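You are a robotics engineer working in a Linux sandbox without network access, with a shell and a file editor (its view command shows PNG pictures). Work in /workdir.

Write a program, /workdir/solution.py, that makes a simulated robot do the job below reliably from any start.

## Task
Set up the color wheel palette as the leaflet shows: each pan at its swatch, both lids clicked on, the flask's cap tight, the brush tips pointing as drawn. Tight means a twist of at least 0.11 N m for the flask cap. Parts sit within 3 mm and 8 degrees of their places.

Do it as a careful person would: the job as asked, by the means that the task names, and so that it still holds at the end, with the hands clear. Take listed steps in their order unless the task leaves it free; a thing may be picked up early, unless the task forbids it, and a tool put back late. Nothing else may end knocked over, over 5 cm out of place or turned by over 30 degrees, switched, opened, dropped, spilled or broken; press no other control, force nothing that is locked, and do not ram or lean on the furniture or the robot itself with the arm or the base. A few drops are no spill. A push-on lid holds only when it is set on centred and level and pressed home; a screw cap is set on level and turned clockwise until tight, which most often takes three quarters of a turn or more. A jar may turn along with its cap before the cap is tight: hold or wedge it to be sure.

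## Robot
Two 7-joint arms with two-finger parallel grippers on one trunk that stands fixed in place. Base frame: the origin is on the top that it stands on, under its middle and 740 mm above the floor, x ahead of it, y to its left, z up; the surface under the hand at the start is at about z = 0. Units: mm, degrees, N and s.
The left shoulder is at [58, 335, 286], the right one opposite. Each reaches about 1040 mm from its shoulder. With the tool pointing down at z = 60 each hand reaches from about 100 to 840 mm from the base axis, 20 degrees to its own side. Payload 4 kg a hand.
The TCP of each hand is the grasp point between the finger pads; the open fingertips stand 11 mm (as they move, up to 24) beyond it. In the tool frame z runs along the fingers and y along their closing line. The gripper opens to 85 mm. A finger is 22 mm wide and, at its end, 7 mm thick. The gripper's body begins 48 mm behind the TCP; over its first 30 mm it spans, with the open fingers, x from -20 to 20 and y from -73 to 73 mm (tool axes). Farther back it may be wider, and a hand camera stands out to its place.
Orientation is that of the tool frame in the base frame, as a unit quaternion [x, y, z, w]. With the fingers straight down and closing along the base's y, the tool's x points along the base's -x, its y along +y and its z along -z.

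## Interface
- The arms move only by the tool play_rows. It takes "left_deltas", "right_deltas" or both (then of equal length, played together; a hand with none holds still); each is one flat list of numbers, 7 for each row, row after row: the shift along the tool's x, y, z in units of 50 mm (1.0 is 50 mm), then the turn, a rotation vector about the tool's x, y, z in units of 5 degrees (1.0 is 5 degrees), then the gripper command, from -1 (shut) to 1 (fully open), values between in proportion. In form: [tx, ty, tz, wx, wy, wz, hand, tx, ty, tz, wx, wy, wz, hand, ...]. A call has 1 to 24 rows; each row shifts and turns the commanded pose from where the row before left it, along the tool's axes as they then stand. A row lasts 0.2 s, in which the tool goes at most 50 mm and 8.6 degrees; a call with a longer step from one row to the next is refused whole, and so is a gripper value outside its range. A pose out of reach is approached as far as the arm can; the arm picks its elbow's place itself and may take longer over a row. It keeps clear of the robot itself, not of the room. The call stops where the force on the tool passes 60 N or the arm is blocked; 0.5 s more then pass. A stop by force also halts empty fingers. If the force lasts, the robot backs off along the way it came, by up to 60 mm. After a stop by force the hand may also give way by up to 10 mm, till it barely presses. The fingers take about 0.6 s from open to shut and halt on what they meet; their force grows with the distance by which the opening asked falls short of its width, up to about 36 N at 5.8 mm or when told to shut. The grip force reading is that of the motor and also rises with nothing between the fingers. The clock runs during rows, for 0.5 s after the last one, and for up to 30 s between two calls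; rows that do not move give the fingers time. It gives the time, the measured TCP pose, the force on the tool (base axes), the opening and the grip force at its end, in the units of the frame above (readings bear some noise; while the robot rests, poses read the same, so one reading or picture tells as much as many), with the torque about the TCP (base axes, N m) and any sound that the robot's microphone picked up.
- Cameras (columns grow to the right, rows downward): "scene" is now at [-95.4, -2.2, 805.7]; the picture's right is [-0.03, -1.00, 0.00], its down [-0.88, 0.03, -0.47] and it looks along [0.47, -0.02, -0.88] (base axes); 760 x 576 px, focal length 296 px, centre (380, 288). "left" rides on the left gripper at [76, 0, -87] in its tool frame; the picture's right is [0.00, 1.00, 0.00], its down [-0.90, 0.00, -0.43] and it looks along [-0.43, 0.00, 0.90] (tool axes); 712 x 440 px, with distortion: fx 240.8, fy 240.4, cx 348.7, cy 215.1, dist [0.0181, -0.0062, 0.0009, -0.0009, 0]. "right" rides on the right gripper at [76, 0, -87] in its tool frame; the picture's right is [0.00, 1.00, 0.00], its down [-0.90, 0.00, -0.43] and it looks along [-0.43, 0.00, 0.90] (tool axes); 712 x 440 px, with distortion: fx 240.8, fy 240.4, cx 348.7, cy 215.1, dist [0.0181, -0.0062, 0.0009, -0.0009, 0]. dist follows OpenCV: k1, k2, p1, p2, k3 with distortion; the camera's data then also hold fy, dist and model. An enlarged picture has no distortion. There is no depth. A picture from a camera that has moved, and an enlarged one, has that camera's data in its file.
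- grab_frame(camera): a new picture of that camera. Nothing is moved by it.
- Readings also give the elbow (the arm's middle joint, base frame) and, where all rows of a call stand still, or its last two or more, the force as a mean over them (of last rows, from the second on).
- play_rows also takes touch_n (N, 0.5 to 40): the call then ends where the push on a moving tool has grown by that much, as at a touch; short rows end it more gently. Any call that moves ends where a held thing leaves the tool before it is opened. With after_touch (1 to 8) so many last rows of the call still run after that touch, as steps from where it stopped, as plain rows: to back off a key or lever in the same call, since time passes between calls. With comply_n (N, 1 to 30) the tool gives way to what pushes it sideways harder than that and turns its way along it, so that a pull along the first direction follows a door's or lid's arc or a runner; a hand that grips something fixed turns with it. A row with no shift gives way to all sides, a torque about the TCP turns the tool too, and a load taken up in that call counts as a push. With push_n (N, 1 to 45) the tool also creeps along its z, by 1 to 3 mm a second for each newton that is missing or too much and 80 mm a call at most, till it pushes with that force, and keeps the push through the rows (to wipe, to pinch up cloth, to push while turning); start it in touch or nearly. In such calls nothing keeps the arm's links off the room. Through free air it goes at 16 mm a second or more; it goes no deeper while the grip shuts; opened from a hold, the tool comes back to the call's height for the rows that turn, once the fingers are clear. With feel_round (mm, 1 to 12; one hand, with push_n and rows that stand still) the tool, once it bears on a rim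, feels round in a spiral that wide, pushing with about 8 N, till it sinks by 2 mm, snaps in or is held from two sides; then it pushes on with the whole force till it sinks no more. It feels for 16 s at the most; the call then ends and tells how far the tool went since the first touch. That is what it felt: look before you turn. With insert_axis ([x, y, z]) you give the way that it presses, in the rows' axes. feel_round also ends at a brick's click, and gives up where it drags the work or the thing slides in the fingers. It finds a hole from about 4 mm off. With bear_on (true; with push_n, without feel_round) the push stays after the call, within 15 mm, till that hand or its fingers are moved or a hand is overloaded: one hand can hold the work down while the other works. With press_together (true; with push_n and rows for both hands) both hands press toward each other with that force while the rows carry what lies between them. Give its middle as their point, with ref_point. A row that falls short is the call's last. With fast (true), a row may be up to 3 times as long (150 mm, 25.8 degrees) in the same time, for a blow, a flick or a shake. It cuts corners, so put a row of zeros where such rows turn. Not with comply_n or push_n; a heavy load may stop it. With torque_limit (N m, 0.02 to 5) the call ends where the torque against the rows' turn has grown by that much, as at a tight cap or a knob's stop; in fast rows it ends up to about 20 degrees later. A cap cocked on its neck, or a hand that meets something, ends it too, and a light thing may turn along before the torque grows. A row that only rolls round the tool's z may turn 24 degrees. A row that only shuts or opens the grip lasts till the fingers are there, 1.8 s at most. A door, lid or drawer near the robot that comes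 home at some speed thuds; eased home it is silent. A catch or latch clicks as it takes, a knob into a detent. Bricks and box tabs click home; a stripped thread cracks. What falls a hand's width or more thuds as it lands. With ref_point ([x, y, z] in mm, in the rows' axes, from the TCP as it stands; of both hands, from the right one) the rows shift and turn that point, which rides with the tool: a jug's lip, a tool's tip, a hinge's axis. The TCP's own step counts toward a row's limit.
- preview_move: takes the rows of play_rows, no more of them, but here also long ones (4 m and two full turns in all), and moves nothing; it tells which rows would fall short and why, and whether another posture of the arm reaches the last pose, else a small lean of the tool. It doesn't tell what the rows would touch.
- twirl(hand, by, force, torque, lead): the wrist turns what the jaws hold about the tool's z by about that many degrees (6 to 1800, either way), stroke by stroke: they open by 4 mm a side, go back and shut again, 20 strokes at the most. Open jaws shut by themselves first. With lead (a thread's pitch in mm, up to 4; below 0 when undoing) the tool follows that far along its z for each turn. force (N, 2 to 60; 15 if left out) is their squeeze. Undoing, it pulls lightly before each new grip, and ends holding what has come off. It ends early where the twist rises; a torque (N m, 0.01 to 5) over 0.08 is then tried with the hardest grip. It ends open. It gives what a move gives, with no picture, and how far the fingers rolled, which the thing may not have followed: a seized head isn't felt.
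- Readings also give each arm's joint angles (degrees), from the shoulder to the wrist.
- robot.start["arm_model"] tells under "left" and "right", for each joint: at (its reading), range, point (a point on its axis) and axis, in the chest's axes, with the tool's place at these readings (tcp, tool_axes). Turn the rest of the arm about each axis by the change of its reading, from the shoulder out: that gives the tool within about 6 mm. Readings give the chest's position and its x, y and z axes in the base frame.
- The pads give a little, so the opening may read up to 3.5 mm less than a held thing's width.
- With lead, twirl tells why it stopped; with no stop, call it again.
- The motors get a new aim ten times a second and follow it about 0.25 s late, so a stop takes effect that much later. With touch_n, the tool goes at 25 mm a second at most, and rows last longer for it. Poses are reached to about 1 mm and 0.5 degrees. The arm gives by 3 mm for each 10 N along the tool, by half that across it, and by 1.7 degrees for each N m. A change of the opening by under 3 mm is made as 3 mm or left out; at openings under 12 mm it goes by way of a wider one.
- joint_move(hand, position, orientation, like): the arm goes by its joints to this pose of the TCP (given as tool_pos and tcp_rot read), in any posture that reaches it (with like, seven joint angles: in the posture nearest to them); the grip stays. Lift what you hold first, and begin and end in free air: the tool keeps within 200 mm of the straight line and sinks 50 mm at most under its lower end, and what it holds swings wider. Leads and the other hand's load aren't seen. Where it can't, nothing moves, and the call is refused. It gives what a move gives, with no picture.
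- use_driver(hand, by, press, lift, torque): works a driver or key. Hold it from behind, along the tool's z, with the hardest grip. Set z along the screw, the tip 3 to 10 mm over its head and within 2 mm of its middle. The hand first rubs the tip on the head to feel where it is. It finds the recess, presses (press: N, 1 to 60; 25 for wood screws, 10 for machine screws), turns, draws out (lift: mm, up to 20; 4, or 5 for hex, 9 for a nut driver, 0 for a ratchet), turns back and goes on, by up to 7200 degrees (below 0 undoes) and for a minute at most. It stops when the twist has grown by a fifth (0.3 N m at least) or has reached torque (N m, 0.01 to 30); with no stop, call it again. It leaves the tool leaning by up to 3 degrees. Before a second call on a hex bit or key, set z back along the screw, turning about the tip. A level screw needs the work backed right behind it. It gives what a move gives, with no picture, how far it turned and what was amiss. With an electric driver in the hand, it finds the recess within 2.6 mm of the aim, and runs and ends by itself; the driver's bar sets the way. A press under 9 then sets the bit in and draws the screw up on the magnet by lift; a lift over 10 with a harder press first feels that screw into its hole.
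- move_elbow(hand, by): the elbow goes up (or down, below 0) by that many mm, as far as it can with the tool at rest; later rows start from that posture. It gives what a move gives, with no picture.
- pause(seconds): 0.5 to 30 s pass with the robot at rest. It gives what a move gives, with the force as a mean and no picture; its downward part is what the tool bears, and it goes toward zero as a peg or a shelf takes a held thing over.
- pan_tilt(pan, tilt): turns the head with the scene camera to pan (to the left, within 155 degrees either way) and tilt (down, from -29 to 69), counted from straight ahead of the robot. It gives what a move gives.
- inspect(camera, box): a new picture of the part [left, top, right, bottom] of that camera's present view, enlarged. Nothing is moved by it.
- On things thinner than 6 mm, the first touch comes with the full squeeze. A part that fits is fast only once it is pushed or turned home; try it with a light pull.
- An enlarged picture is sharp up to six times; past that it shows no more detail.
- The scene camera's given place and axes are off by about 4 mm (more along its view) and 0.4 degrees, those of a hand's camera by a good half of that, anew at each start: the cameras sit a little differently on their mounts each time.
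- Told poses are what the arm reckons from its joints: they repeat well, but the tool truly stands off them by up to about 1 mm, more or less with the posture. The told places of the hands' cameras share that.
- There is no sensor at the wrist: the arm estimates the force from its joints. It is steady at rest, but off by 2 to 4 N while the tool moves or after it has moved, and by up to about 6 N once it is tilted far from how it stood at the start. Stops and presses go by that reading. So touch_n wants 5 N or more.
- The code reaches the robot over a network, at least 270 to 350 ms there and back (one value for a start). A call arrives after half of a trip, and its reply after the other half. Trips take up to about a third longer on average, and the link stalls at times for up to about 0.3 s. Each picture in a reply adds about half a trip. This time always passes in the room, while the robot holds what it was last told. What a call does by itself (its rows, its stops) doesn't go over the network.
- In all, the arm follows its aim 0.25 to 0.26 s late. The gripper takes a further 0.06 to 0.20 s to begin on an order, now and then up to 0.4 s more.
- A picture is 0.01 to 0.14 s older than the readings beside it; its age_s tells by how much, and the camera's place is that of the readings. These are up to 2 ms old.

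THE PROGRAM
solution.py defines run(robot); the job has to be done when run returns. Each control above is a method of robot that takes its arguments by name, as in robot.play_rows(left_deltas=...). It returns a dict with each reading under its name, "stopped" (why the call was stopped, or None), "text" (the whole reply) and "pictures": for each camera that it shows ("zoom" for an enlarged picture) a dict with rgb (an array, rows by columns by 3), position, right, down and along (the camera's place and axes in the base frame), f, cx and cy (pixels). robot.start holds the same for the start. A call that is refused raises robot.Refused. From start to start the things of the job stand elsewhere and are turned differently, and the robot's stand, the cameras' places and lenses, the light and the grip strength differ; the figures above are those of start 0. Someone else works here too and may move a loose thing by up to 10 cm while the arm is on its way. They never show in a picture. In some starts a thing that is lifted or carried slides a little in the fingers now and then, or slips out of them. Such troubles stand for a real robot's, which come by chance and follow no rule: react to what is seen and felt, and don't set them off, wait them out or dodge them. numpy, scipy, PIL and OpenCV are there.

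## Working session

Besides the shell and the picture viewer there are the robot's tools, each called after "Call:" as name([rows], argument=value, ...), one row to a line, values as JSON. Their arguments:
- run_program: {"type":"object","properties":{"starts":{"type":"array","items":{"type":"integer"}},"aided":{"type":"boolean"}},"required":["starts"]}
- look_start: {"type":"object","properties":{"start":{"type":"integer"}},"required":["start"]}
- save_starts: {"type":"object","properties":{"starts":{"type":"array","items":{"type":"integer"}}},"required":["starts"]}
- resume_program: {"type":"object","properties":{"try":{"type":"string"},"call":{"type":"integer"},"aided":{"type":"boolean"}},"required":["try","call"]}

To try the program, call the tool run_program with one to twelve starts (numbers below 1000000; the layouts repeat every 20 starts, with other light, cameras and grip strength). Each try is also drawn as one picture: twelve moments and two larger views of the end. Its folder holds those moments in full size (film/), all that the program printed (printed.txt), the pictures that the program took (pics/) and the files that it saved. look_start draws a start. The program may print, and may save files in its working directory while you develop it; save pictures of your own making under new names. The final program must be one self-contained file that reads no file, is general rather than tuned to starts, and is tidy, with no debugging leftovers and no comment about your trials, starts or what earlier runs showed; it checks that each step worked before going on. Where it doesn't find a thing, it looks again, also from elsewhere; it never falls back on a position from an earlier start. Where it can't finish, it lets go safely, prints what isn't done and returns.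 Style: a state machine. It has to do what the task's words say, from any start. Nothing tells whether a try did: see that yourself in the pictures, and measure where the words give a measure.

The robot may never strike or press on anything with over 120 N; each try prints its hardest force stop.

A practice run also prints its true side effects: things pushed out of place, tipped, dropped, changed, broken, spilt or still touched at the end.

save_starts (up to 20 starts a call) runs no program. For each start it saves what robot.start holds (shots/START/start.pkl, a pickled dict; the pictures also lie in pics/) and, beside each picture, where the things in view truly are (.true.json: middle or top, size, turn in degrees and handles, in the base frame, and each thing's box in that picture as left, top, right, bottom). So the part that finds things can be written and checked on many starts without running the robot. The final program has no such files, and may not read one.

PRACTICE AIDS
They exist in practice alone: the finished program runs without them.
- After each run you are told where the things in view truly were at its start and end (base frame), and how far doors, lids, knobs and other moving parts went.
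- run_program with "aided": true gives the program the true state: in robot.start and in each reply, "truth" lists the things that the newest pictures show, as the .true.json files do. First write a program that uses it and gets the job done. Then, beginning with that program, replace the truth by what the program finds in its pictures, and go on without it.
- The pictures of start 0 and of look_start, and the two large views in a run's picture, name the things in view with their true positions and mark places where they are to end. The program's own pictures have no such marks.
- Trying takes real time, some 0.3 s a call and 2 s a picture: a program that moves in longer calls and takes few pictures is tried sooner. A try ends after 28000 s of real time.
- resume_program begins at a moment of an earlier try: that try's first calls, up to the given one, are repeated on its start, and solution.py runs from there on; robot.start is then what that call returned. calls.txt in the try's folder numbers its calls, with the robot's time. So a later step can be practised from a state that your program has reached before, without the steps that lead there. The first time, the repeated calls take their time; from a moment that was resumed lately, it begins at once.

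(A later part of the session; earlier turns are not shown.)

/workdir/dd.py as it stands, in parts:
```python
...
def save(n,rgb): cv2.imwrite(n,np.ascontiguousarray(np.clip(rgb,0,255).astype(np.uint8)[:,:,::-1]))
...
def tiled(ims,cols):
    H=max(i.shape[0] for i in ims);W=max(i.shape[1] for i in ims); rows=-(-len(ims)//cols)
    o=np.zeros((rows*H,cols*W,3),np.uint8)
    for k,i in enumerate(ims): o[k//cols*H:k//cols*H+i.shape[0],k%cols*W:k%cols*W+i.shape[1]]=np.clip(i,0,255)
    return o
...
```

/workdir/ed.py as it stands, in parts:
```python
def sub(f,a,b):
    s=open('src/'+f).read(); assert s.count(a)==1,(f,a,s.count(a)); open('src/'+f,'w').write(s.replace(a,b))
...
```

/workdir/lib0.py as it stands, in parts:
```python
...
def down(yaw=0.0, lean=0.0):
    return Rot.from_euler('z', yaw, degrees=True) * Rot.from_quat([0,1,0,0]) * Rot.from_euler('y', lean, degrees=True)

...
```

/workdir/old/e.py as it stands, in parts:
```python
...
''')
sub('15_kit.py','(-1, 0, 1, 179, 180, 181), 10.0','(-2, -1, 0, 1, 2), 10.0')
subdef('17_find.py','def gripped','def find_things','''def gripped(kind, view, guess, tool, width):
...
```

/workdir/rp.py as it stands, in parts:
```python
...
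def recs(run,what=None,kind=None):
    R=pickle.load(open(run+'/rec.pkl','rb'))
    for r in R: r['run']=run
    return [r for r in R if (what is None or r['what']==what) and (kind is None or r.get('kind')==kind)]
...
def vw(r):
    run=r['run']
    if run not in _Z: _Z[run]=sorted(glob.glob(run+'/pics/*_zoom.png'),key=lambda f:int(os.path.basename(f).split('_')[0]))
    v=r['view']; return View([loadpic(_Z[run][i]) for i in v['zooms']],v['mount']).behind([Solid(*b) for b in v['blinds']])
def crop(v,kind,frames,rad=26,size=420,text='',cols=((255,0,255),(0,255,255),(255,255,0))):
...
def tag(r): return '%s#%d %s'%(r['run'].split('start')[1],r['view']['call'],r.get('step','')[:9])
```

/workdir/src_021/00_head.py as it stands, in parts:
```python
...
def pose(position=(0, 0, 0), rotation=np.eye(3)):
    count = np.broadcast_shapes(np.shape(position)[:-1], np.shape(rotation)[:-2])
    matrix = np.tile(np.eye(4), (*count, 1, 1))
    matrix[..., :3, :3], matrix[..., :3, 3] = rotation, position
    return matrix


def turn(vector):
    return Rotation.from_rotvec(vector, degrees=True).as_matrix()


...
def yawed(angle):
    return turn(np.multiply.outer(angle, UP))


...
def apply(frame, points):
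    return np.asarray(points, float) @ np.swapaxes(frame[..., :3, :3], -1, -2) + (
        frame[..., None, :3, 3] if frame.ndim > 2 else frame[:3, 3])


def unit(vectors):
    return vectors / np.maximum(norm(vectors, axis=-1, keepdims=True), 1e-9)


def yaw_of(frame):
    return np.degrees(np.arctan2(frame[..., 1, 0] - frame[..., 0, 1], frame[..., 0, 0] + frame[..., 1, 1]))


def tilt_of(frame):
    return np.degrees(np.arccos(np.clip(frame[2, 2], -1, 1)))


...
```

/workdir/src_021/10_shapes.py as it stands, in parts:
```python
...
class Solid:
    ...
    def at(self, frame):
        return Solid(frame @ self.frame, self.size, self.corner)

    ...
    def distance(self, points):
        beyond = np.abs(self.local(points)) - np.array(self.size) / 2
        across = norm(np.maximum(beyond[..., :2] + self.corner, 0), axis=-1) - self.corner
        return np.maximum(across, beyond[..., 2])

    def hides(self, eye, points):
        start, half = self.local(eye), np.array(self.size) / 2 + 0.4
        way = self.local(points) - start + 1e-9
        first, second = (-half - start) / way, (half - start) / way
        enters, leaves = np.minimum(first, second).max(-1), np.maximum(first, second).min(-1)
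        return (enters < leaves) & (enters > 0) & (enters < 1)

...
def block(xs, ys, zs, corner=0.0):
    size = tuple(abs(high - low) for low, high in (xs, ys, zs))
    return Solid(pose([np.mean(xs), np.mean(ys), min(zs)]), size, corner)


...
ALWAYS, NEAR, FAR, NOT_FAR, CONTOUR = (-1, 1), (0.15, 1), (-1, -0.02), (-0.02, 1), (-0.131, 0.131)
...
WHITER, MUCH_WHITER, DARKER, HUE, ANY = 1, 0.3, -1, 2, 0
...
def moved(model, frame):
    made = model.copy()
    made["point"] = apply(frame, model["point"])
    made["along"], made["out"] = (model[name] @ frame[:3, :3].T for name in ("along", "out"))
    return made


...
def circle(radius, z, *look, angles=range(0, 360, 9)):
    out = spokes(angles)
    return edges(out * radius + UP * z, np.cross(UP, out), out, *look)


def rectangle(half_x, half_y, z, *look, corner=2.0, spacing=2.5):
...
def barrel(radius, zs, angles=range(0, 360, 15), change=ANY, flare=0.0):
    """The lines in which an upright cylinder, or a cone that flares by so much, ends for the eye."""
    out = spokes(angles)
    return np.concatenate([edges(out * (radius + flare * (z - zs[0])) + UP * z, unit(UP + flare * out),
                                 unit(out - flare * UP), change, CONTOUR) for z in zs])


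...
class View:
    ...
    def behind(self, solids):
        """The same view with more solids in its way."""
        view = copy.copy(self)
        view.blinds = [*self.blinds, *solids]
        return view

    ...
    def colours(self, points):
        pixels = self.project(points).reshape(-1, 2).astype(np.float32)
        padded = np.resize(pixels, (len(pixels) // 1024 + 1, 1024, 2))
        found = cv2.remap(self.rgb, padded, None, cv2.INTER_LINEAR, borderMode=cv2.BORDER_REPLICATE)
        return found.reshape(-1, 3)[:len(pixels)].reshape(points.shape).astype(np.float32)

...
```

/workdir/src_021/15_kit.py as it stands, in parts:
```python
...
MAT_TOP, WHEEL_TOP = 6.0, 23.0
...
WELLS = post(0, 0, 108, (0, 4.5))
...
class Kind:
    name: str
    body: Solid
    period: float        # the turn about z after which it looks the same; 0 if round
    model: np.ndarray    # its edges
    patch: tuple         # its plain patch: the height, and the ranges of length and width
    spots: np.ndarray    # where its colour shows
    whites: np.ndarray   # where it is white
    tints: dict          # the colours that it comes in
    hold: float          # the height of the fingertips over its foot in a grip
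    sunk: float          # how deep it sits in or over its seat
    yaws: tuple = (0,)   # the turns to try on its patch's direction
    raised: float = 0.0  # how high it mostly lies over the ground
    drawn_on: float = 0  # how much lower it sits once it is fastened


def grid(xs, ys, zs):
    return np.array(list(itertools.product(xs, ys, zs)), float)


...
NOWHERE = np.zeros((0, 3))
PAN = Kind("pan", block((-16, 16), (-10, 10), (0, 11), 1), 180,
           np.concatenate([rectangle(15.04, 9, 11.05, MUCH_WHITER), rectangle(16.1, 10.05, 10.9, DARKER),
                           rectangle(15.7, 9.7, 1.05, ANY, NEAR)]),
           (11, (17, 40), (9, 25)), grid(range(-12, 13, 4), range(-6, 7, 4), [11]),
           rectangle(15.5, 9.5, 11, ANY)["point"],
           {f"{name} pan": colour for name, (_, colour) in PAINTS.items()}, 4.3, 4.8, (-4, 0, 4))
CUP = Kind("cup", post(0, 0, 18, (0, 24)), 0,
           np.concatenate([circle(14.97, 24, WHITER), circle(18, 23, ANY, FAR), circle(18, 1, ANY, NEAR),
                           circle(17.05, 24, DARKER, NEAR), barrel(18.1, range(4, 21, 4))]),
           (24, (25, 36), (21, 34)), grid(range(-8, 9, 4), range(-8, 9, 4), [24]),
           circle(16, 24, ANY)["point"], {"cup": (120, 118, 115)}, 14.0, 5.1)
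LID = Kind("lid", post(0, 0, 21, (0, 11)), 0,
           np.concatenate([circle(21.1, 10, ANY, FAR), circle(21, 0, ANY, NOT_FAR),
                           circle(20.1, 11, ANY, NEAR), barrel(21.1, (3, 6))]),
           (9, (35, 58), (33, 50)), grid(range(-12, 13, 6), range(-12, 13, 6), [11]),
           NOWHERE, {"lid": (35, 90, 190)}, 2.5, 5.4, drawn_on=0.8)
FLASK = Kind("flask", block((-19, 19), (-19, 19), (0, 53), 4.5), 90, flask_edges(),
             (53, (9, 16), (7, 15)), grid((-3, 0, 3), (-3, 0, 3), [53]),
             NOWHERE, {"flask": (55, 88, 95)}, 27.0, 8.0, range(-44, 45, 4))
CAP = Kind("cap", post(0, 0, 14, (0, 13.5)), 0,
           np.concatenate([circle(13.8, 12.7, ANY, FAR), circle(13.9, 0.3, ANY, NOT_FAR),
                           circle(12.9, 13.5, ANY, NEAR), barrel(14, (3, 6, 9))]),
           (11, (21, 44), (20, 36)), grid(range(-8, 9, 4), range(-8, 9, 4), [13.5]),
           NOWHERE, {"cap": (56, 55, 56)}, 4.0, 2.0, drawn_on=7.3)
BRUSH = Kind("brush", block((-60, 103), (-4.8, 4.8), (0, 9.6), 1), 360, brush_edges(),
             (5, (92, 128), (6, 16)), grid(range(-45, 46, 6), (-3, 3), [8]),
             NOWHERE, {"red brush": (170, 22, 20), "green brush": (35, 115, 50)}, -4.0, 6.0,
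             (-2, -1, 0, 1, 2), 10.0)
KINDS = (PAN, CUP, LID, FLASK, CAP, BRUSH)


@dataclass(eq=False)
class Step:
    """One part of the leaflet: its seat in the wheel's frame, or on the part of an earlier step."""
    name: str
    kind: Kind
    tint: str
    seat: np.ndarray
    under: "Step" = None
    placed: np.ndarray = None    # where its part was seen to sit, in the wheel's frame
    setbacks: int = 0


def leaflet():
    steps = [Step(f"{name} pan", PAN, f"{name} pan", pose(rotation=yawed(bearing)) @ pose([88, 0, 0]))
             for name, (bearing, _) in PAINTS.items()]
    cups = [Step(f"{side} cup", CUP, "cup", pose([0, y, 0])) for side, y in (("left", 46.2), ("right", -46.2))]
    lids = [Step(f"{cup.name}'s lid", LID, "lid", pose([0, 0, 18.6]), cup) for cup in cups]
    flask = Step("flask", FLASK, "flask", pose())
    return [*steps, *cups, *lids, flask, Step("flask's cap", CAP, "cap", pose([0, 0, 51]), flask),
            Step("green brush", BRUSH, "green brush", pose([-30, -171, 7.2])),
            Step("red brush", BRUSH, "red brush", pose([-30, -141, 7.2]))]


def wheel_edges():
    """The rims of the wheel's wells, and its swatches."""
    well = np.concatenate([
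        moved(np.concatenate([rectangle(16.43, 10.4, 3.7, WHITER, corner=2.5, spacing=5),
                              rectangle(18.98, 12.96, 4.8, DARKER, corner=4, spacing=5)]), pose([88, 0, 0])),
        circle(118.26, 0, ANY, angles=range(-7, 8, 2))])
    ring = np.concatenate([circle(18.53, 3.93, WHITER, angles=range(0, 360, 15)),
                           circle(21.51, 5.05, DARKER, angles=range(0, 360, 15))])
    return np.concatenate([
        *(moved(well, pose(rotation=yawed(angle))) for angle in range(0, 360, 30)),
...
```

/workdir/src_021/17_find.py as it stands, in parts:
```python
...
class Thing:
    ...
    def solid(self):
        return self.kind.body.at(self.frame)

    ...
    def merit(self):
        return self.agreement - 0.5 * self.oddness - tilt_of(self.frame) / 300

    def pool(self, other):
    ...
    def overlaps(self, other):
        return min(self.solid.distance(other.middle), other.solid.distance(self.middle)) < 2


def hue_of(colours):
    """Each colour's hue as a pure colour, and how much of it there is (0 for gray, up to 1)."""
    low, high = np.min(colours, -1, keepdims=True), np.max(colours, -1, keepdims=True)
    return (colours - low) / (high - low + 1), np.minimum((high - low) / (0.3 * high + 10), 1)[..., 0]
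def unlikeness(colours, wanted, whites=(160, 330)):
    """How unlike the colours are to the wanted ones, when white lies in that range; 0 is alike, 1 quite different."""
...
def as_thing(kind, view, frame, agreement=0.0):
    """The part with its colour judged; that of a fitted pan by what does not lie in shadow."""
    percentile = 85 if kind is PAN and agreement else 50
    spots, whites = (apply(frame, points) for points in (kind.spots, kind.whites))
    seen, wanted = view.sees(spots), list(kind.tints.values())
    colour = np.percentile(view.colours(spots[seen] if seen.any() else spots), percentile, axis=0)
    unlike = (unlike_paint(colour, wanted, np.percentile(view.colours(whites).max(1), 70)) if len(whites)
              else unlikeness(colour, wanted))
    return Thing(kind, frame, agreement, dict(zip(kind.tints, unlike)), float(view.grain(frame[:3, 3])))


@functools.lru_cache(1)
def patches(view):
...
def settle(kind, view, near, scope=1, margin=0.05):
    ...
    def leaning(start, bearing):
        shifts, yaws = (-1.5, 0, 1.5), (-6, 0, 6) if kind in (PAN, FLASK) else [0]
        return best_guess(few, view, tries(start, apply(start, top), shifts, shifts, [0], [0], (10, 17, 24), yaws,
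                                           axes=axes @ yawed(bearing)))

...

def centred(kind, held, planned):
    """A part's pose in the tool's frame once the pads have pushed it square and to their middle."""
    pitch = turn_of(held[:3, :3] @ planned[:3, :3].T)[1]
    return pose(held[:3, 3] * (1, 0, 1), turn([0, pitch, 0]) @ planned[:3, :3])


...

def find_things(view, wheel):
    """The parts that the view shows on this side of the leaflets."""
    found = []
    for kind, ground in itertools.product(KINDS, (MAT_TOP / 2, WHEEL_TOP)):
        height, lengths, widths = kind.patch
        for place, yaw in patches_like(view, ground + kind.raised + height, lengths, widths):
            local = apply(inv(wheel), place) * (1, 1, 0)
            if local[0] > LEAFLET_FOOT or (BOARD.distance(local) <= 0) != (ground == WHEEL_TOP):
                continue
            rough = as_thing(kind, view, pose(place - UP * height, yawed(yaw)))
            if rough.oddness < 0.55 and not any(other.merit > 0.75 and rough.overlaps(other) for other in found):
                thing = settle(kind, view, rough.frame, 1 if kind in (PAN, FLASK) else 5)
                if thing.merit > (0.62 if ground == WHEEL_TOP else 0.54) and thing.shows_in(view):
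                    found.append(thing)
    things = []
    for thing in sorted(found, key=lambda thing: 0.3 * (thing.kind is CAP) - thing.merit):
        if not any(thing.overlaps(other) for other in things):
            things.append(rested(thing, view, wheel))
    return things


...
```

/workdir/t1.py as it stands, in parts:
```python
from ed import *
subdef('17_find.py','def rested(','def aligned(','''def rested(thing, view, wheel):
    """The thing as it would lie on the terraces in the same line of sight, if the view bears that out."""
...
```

```bash
cd /workdir && cat > e2.py <<'E'
from ed import *
# ---- kit
sub('15_kit.py','''    drawn_on: float = 0  # how much lower it sits once it is fastened
''','''    drawn_on: float = 0  # how much lower it sits once it is fastened
    tipped: tuple = ()   # the kinds as which it shows when it has tipped over
''')
sub('15_kit.py','''KINDS = (PAN, CUP, LID, FLASK, CAP, BRUSH)
''','''KINDS = (PAN, CUP, LID, FLASK, CAP, BRUSH)
WHITE = (235, 235, 235)


def tipped(name, size, period, model, colour, yaws):
    """The kind for a part that has tipped over; quarter turns about its x axis right it."""
    x, y, z = size
    return Kind(name, block((-x / 2, x / 2), (-y / 2, y / 2), (0, z), 1 if period else x / 2), period, model,
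                (z, (0.8 * x, 1.4 * x), (0.7 * y, 1.3 * y + 0.4 * z)),
                grid((-x / 4, 0, x / 4), (-y / 4, 0, y / 4), [z]), NOWHERE, {name: colour}, max(z / 2 - 5, 2), 0, yaws)


def tipped_box(name, x, y, z):
    corners = [moved(barrel(0.5, np.arange(3, z - 1, 2.5), range(0, 91, 15)), pose([a - 0.5, b - 0.5, 0])).copy()
               for a, b in ((x / 2, y / 2), (y / 2, x / 2)) * 2]
    model = np.concatenate([rectangle(x / 2, y / 2, z, DARKER), rectangle(x / 2, y / 2, 0.5, ANY, NEAR),
                            *(moved(corner, pose(rotation=yawed(90 * n))) for n, corner in enumerate(corners))])
    return tipped(name, (x, y, z), 180, model, WHITE, range(-12, 13, 4))


def tipped_drums(kind, colour):
    """A round part on its side and upside down."""
    width, _, height = kind.body.size
    radius, wall = width / 2, barrel(width / 2, np.arange(2, height - 1, 2.5))
    rolling = moved(np.concatenate([wall, *(circle(radius, z, ANY, NOT_FAR) for z in (0, height))]),
                    pose([0, height / 2, radius], turn([90, 0, 0])))
    standing = np.concatenate([wall, circle(radius, height, DARKER), circle(radius, 0.5, ANY, NEAR)])
    return (tipped("on its side", (width, height, width), 180, rolling, colour, range(-90, 90, 10)),
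            tipped("upside down", kind.body.size, 0, standing, colour, [0]))


PAN.tipped = (tipped_box("on its side", 32, 11, 20), tipped_box("on its end", 20, 11, 32),
              tipped_box("upside down", 32, 20, 11))
CUP.tipped = tipped_drums(CUP, WHITE)
''')
# ---- find
sub('17_find.py','''(-6, 0, 6) if kind in (PAN, FLASK) else [0]''','''(-6, 0, 6) if 0 < kind.period < 360 else [0]''')
sub('17_find.py','def centred(kind, held, planned):','def centred(held, planned):')
sub('17_find.py','''def find_things(view, wheel):
    """The parts that the view shows on this side of the leaflets."""
    found = []
    for kind, ground in itertools.product(KINDS, (MAT_TOP / 2, WHEEL_TOP)):''','''def find_things(view, wheel, kinds):
    """The parts of these kinds that the view shows on this side of the leaflets."""
    found = []
    for kind, ground in itertools.product(kinds, (MAT_TOP / 2, WHEEL_TOP)):''')
sub('17_find.py','''0.3 * (thing.kind is CAP) - thing.merit''','''0.3 * (thing.kind is CAP or thing.kind not in KINDS) - thing.merit''')
E
python e2.py; cat > t10.py <<'E'
from rp import *
from multiprocessing import Pool
def one(r):
    v=vw(r).behind([WELLS.at(r['wheel'])])
    T=[t for t in find_things(v,r['wheel'],KINDS+PAN.tipped+CUP.tipped) if t.kind not in KINDS]
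    return [(tag(r),('pan ' if t.kind in PAN.tipped else 'cup ')+t.kind.name,t.frame,t.agreement,t.merit,t.grain,crop(v,t.kind,[t.frame],36,210,'%s %.2f'%(tag(r),t.merit))) for t in T]
if __name__=='__main__':
    R=[]
    for s in ('62','63'):
        A=[r for r in recs('runs/020_start'+s,'stock')]
        R+=A[len(A)//3::len(A)//24]
    with Pool(2) as p: out=[o for x in p.map(one,R,2) for o in x]
    print(len(R))
    for o in out: print(o[0],o[1],o[2][:3,3].round(),'yaw %.0f tilt %.0f agr %.2f merit %.2f g %.2f'%(yaw_of(o[2]),tilt_of(o[2]),o[3],o[4],o[5]))
    save('v/d5.png',tiled([o[-1] for o in out[:36]],6))
E
time OMP_NUM_THREADS=1 python t10.py
```

```text
34
62#755  pan upside down [290. 150.  23.] yaw 120 tilt 0 agr 0.90 merit 0.84 g 0.24
62#909  pan upside down [373.  -6.  28.] yaw 121 tilt 12 agr 0.79 merit 0.74 g 0.26
62#909  pan on its end [372.  33.  24.] yaw 81 tilt 0 agr 0.70 merit 0.68 g 0.26
62#1022  pan upside down [292. 143.  26.] yaw 120 tilt 0 agr 0.95 merit 0.92 g 0.37
62#1022  cup on its side [335.  71.  20.] yaw 90 tilt 23 agr 0.91 merit 0.81 g 0.38
62#1348  pan on its side [381.  42.  19.] yaw 80 tilt 9 agr 1.00 merit 0.89 g 0.48
62#1348  pan upside down [378.  -1.  28.] yaw 120 tilt 0 agr 0.96 merit 0.88 g 0.46
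62#1348  pan upside down [295. 142.  27.] yaw 120 tilt 0 agr 0.90 merit 0.84 g 0.46
62#1446  pan upside down [377.  -2.  23.] yaw 120 tilt 0 agr 0.98 merit 0.97 g 0.48
62#1446  pan on its end [386.  35.  20.] yaw 76 tilt 31 agr 0.94 merit 0.81 g 0.48
62#1446  cup on its side [292. 140.  19.] yaw 122 tilt 11 agr 0.83 merit 0.77 g 0.48
62#1446  pan upside down [383. 148.  24.] yaw 59 tilt 0 agr 0.94 merit 0.73 g 0.47
62#1539  pan upside down [292. 149.  33.] yaw 120 tilt 12 agr 0.93 merit 0.81 g 0.25
62#1723  pan upside down [379.  -1.  26.] yaw 120 tilt 0 agr 0.96 merit 0.88 g 0.37
62#1723  pan on its side [378.  44.  20.] yaw 80 tilt 0 agr 0.96 merit 0.88 g 0.38
62#1770  pan upside down [290. 151.  23.] yaw 119 tilt 0 agr 0.94 merit 0.86 g 0.26
62#1815  pan upside down [296. 154.  24.] yaw 121 tilt 6 agr 0.85 merit 0.76 g 0.24
63#1018  pan on its side [199. 220.   6.] yaw 13 tilt 0 agr 0.89 merit 0.89 g 0.50
63#1018  pan upside down [222. 342.   6.] yaw 71 tilt 0 agr 0.79 merit 0.79 g 0.50
63#1091  pan on its side [195. 217.   6.] yaw 12 tilt 0 agr 0.99 merit 0.99 g 0.60
63#1091  cup upside down [263.  28.  24.] yaw 31 tilt 7 agr 0.93 merit 0.90 g 0.61
63#1091  pan upside down [221. 339.   6.] yaw 71 tilt 0 agr 0.93 merit 0.91 g 0.61
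63#1091  pan upside down [357.  27.  26.] yaw 151 tilt 8 agr 0.91 merit 0.86 g 0.64
63#1091  pan upside down [204. 116.  27.] yaw 152 tilt 14 agr 0.92 merit 0.86 g 0.59
63#1091  cup on its side [213.  -3.  27.] yaw 41 tilt 15 agr 0.74 merit 0.67 g 0.60
63#1173  pan upside down [361.  25.  28.] yaw 150 tilt 0 agr 0.94 merit 0.86 g 0.27
63#1173  pan upside down [215. 111.  29.] yaw 149 tilt 8 agr 0.86 merit 0.75 g 0.27
63#1173  pan on its end [254.  21.  30.] yaw -179 tilt 11 agr 0.77 merit 0.64 g 0.27
63#1393  pan upside down [364.  26.  33.] yaw 150 tilt 12 agr 0.97 merit 0.93 g 0.45
63#1393  pan upside down [220. 110.  22.] yaw 148 tilt 5 agr 0.94 merit 0.92 g 0.46
63#1393  pan on its side [202. 218.   6.] yaw 16 tilt 0 agr 0.95 merit 0.94 g 0.49
63#1393  cup upside down [267.  31.  24.] yaw 18 tilt 11 agr 0.88 merit 0.84 g 0.46
63#1393  pan on its side [211. 204.  23.] yaw 10 tilt 0 agr 0.82 merit 0.82 g 0.46
63#1462  pan upside down [221. 339.   6.] yaw 73 tilt 0 agr 1.00 merit 1.00 g 0.40
63#1543  pan on its side [195. 217.   6.] yaw 12 tilt 0 agr 1.00 merit 1.00 g 0.60
63#1543  pan upside down [207. 117.  23.] yaw 151 tilt 16 agr 0.98 merit 0.90 g 0.60
63#1543  pan upside down [221. 339.   6.] yaw 71 tilt 0 agr 0.94 merit 0.92 g 0.61
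63#1543  cup upside down [262.  28.  26.] yaw 138 tilt 7 agr 0.92 merit 0.89 g 0.61
63#1543  pan upside down [355.  29.  27.] yaw 151 tilt 14 agr 0.87 merit 0.80 g 0.64
63#1543  cup on its side [207.  -3.  23.] yaw 46 tilt 9 agr 0.71 merit 0.66 g 0.60
63#1612  pan upside down [210. 112.  29.] yaw 148 tilt 12 agr 0.94 merit 0.81 g 0.39
63#1685  pan on its end [217. 340.   6.] yaw 71 tilt 0 agr 0.80 merit 0.80 g 0.49
63#1757  pan upside down [221. 340.   6.] yaw 71 tilt 0 agr 0.98 merit 0.98 g 0.39
63#1757  pan on its side [ 46. 631.   0.] yaw 166 tilt 0 agr 0.64 merit 0.62 g 0.40
63#1906  pan upside down [365.  31.  33.] yaw 149 tilt 9 agr 0.91 merit 0.87 g 0.36
63#2051  pan upside down [223. 337.   6.] yaw 71 tilt 0 agr 0.92 merit 0.88 g 0.50
63#2051  cup upside down [266.  29.  24.] yaw 98 tilt 11 agr 0.98 merit 0.85 g 0.47
63#2051  pan on its side [201. 216.   6.] yaw 13 tilt 0 agr 0.90 merit 0.86 g 0.50
63#2051  pan upside down [365.  26.  35.] yaw 150 tilt 18 agr 0.95 merit 0.82 g 0.46
63#2051  pan on its end [218. 202.  23.] yaw 12 tilt 0 agr 0.72 merit 0.69 g 0.48
63#2338  pan upside down [369.  19.  28.] yaw 150 tilt 0 agr 0.92 merit 0.84 g 0.37
real	1m9.352s
user	2m9.165s
sys	0m1.292s
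```

View /workdir/v/d5.png

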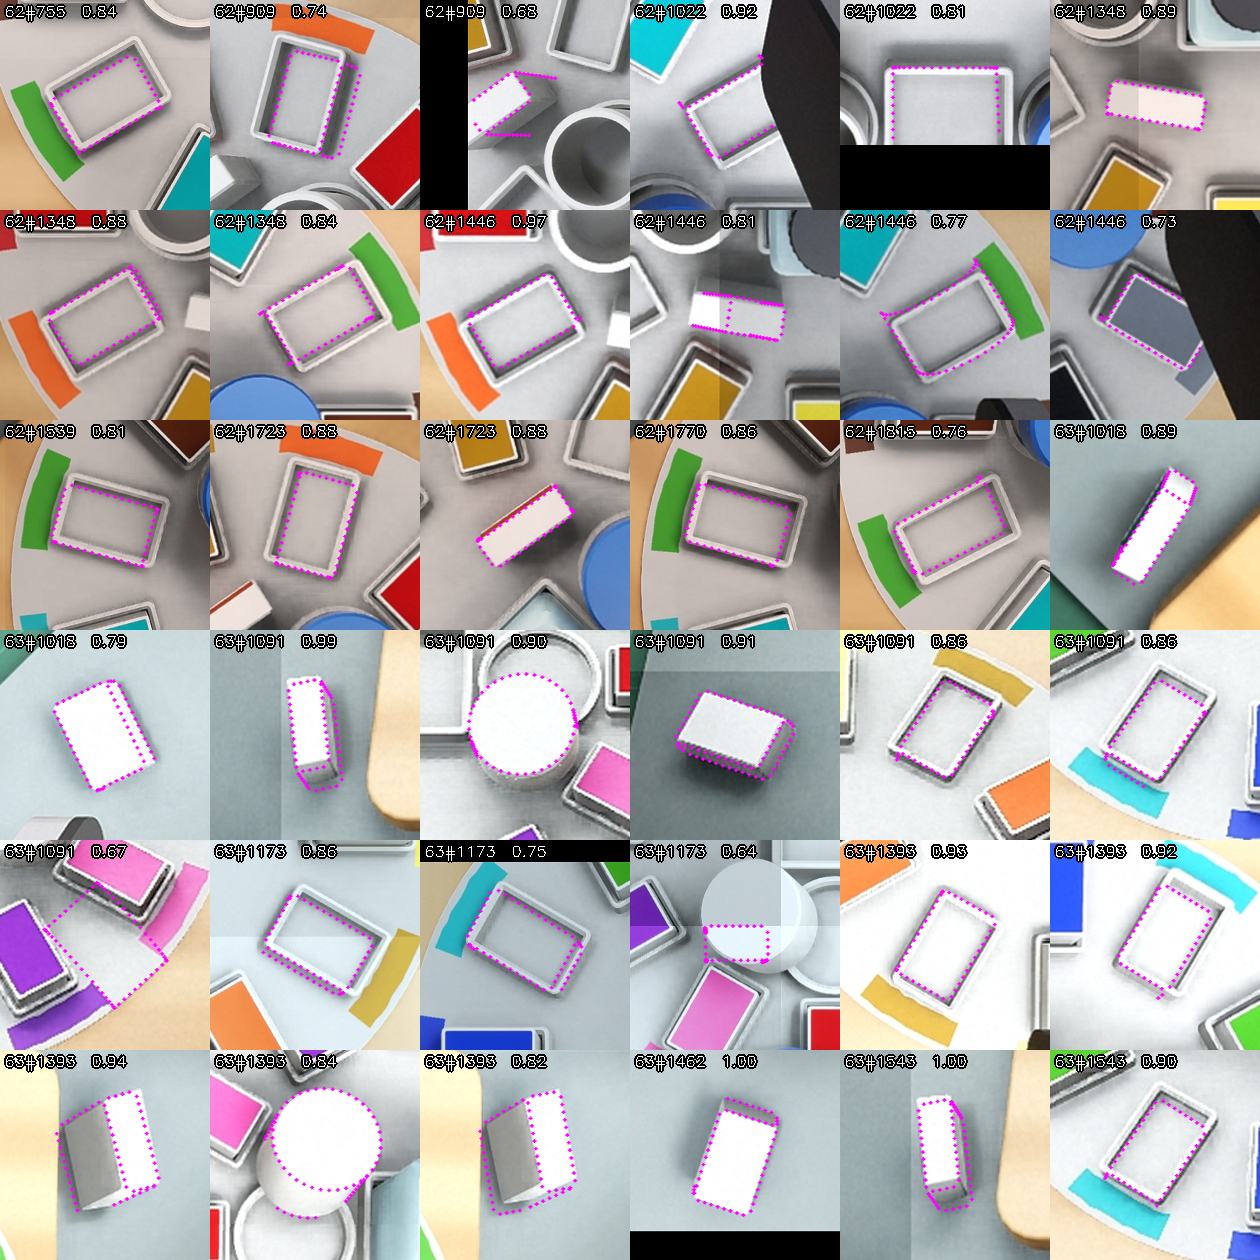

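```bash
cd /workdir && cat > e3.py <<'E'
from ed import *
sub('15_kit.py','''    tipped: tuple = ()   # the kinds as which it shows when it has tipped over
''','''    tipped: tuple = ()   # the kinds as which it shows when it has tipped over
    ring: tuple = ()     # points around it, where the picture is less white than on it
''')
sub('15_kit.py','''    x, y, z = size
    return Kind(name, block((-x / 2, x / 2), (-y / 2, y / 2), (0, z), 1 if period else x / 2), period, model,
                (z, (0.8 * x, 1.4 * x), (0.7 * y, 1.3 * y + 0.4 * z)),
                grid((-x / 4, 0, x / 4), (-y / 4, 0, y / 4), [z]), NOWHERE, {name: colour}, max(z / 2 - 5, 2), 0, yaws)
''','''    x, y, z = size
    return Kind(name, block((-x / 2, x / 2), (-y / 2, y / 2), (0, z), 1 if period else x / 2), period, model,
                (z, (0.8 * x, 1.4 * x), (0.7 * y, 1.3 * y + 0.4 * z)), grid((-x / 4, 0, x / 4), (-y / 4, 0, y / 4), [z]),
                NOWHERE, {name: colour}, max(z / 2 - 5, 2), 0, yaws,
                ring=rectangle(x / 2 + 9, y / 2 + 9, z, ANY)["point"] if colour == WHITE else ())
''')
sub('15_kit.py',', pose([a - 0.5, b - 0.5, 0])).copy()',', pose([a - 0.5, b - 0.5, 0]))')
sub('17_find.py','''        return self.agreement - 0.5 * self.oddness - tilt_of(self.frame) / 300
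''','''        return self.agreement - 0.5 * self.oddness - tilt_of(self.frame) / 300 - 0.18 * (self.kind not in KINDS)
''')
sub('17_find.py','''        return min(self.solid.distance(other.middle), other.solid.distance(self.middle)) < 2
''','''        return min(self.solid.distance(other.middle), other.solid.distance(self.middle)) < 2

    def lines_up(self, solid, view):
        """Whether the view has the solid where it has this thing."""
        return solid.hides(view.eye, self.middle + 60 * unit(self.middle - view.eye))
''')
sub('17_find.py','''              else unlikeness(colour, wanted))
''','''              else unlikeness(colour, wanted))
    if len(kind.ring):
        surround = np.percentile(view.colours(apply(frame, kind.ring)).min(1), 60)
        unlike += np.interp(colour.min() / (surround + 1), (1.02, 1.1), (0.6, 0))
''')
sub('17_find.py','''0.3 * (thing.kind is CAP or thing.kind not in KINDS) - thing.merit):
        if not any(thing.overlaps(other) for other in things):''','''0.3 * (thing.kind is CAP) - thing.merit):
        if not any(thing.overlaps(other) or thing.kind not in KINDS and thing.lines_up(other.solid, view)
                   for other in things):''')
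E
python e3.py; sed -i 's/R+=A\[len(A)\/\/3::len(A)\/\/24\]/R+=A[len(A)\/\/3::len(A)\/\/40]/' t10.py; time OMP_NUM_THREADS=1 python t10.py
```

```text
56
62#1011  pan upside down [297. 157.  22.] yaw 120 tilt 0 agr 0.93 merit 0.68 g 0.47
62#1038  pan on its side [378.  42.  18.] yaw 81 tilt 4 agr 1.00 merit 0.75 g 0.38
62#1358  pan upside down [297. 157.  22.] yaw 120 tilt 0 agr 0.95 merit 0.71 g 0.48
62#1385  pan on its side [378.  44.  21.] yaw 80 tilt 0 agr 0.90 merit 0.65 g 0.38
62#1609  pan on its side [382.  43.  18.] yaw 81 tilt 9 agr 1.00 merit 0.73 g 0.48
62#1691  pan on its side [379.  42.  21.] yaw 79 tilt 5 agr 1.00 merit 0.73 g 0.47
62#1744  pan on its side [387.  42.  16.] yaw 81 tilt 15 agr 1.00 merit 0.75 g 0.42
63#1018  pan on its side [199. 220.   6.] yaw 13 tilt 0 agr 0.89 merit 0.71 g 0.50
63#1018  pan upside down [222. 342.   6.] yaw 71 tilt 0 agr 0.79 merit 0.61 g 0.50
63#1107  pan upside down [222. 340.   6.] yaw 71 tilt 0 agr 0.90 merit 0.72 g 0.50
63#1398  pan upside down [222. 342.   6.] yaw 71 tilt 0 agr 1.00 merit 0.81 g 0.50
63#1398  pan on its side [200. 220.   6.] yaw 13 tilt 0 agr 0.95 merit 0.76 g 0.50
63#1487  pan upside down [222. 340.   6.] yaw 71 tilt 0 agr 0.93 merit 0.74 g 0.50
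63#1534  cup upside down [268.  33.  24.] yaw 84 tilt 11 agr 0.95 merit 0.73 g 0.48
63#1581  pan upside down [221. 341.   6.] yaw 71 tilt 0 agr 0.77 merit 0.59 g 0.49
63#1627  pan on its side [196. 217.   6.] yaw 12 tilt 0 agr 0.99 merit 0.81 g 0.60
63#1627  pan upside down [221. 339.   6.] yaw 71 tilt 0 agr 0.96 merit 0.75 g 0.61
63#1627  cup upside down [262.  28.  25.] yaw 135 tilt 6 agr 0.94 merit 0.72 g 0.61
63#1714  pan upside down [223. 337.   6.] yaw 71 tilt 0 agr 0.98 merit 0.71 g 0.50
63#1714  cup upside down [266.  29.  24.] yaw 142 tilt 11 agr 0.97 merit 0.67 g 0.47
63#1714  pan on its side [201. 216.   6.] yaw 13 tilt 0 agr 0.89 merit 0.63 g 0.50
63#1757  pan upside down [221. 340.   6.] yaw 71 tilt 0 agr 0.98 merit 0.80 g 0.39
63#1803  pan upside down [223. 339.   6.] yaw 72 tilt 0 agr 1.00 merit 0.73 g 0.53
63#1803  pan on its side [201. 217.   6.] yaw 13 tilt 0 agr 0.96 merit 0.70 g 0.53
63#1803  cup upside down [266.  29.  24.] yaw 4 tilt 11 agr 0.96 merit 0.66 g 0.51
63#1896  pan upside down [222. 339.   6.] yaw 70 tilt 0 agr 0.88 merit 0.70 g 0.50
63#1985  pan upside down [222. 339.   6.] yaw 71 tilt 0 agr 0.99 merit 0.81 g 0.42
63#2203  pan upside down [221. 339.   6.] yaw 73 tilt 0 agr 1.00 merit 0.82 g 0.43
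63#2250  pan upside down [221. 341.   6.] yaw 71 tilt 0 agr 0.82 merit 0.64 g 0.49
63#2296  pan on its side [195. 217.   6.] yaw 13 tilt 0 agr 0.99 merit 0.81 g 0.60
63#2296  pan upside down [221. 339.   6.] yaw 71 tilt 0 agr 0.93 merit 0.73 g 0.61
63#2296  cup upside down [262.  28.  26.] yaw 139 tilt 7 agr 0.91 merit 0.69 g 0.61
real	1m25.429s
user	2m41.161s
sys	0m1.711s
```

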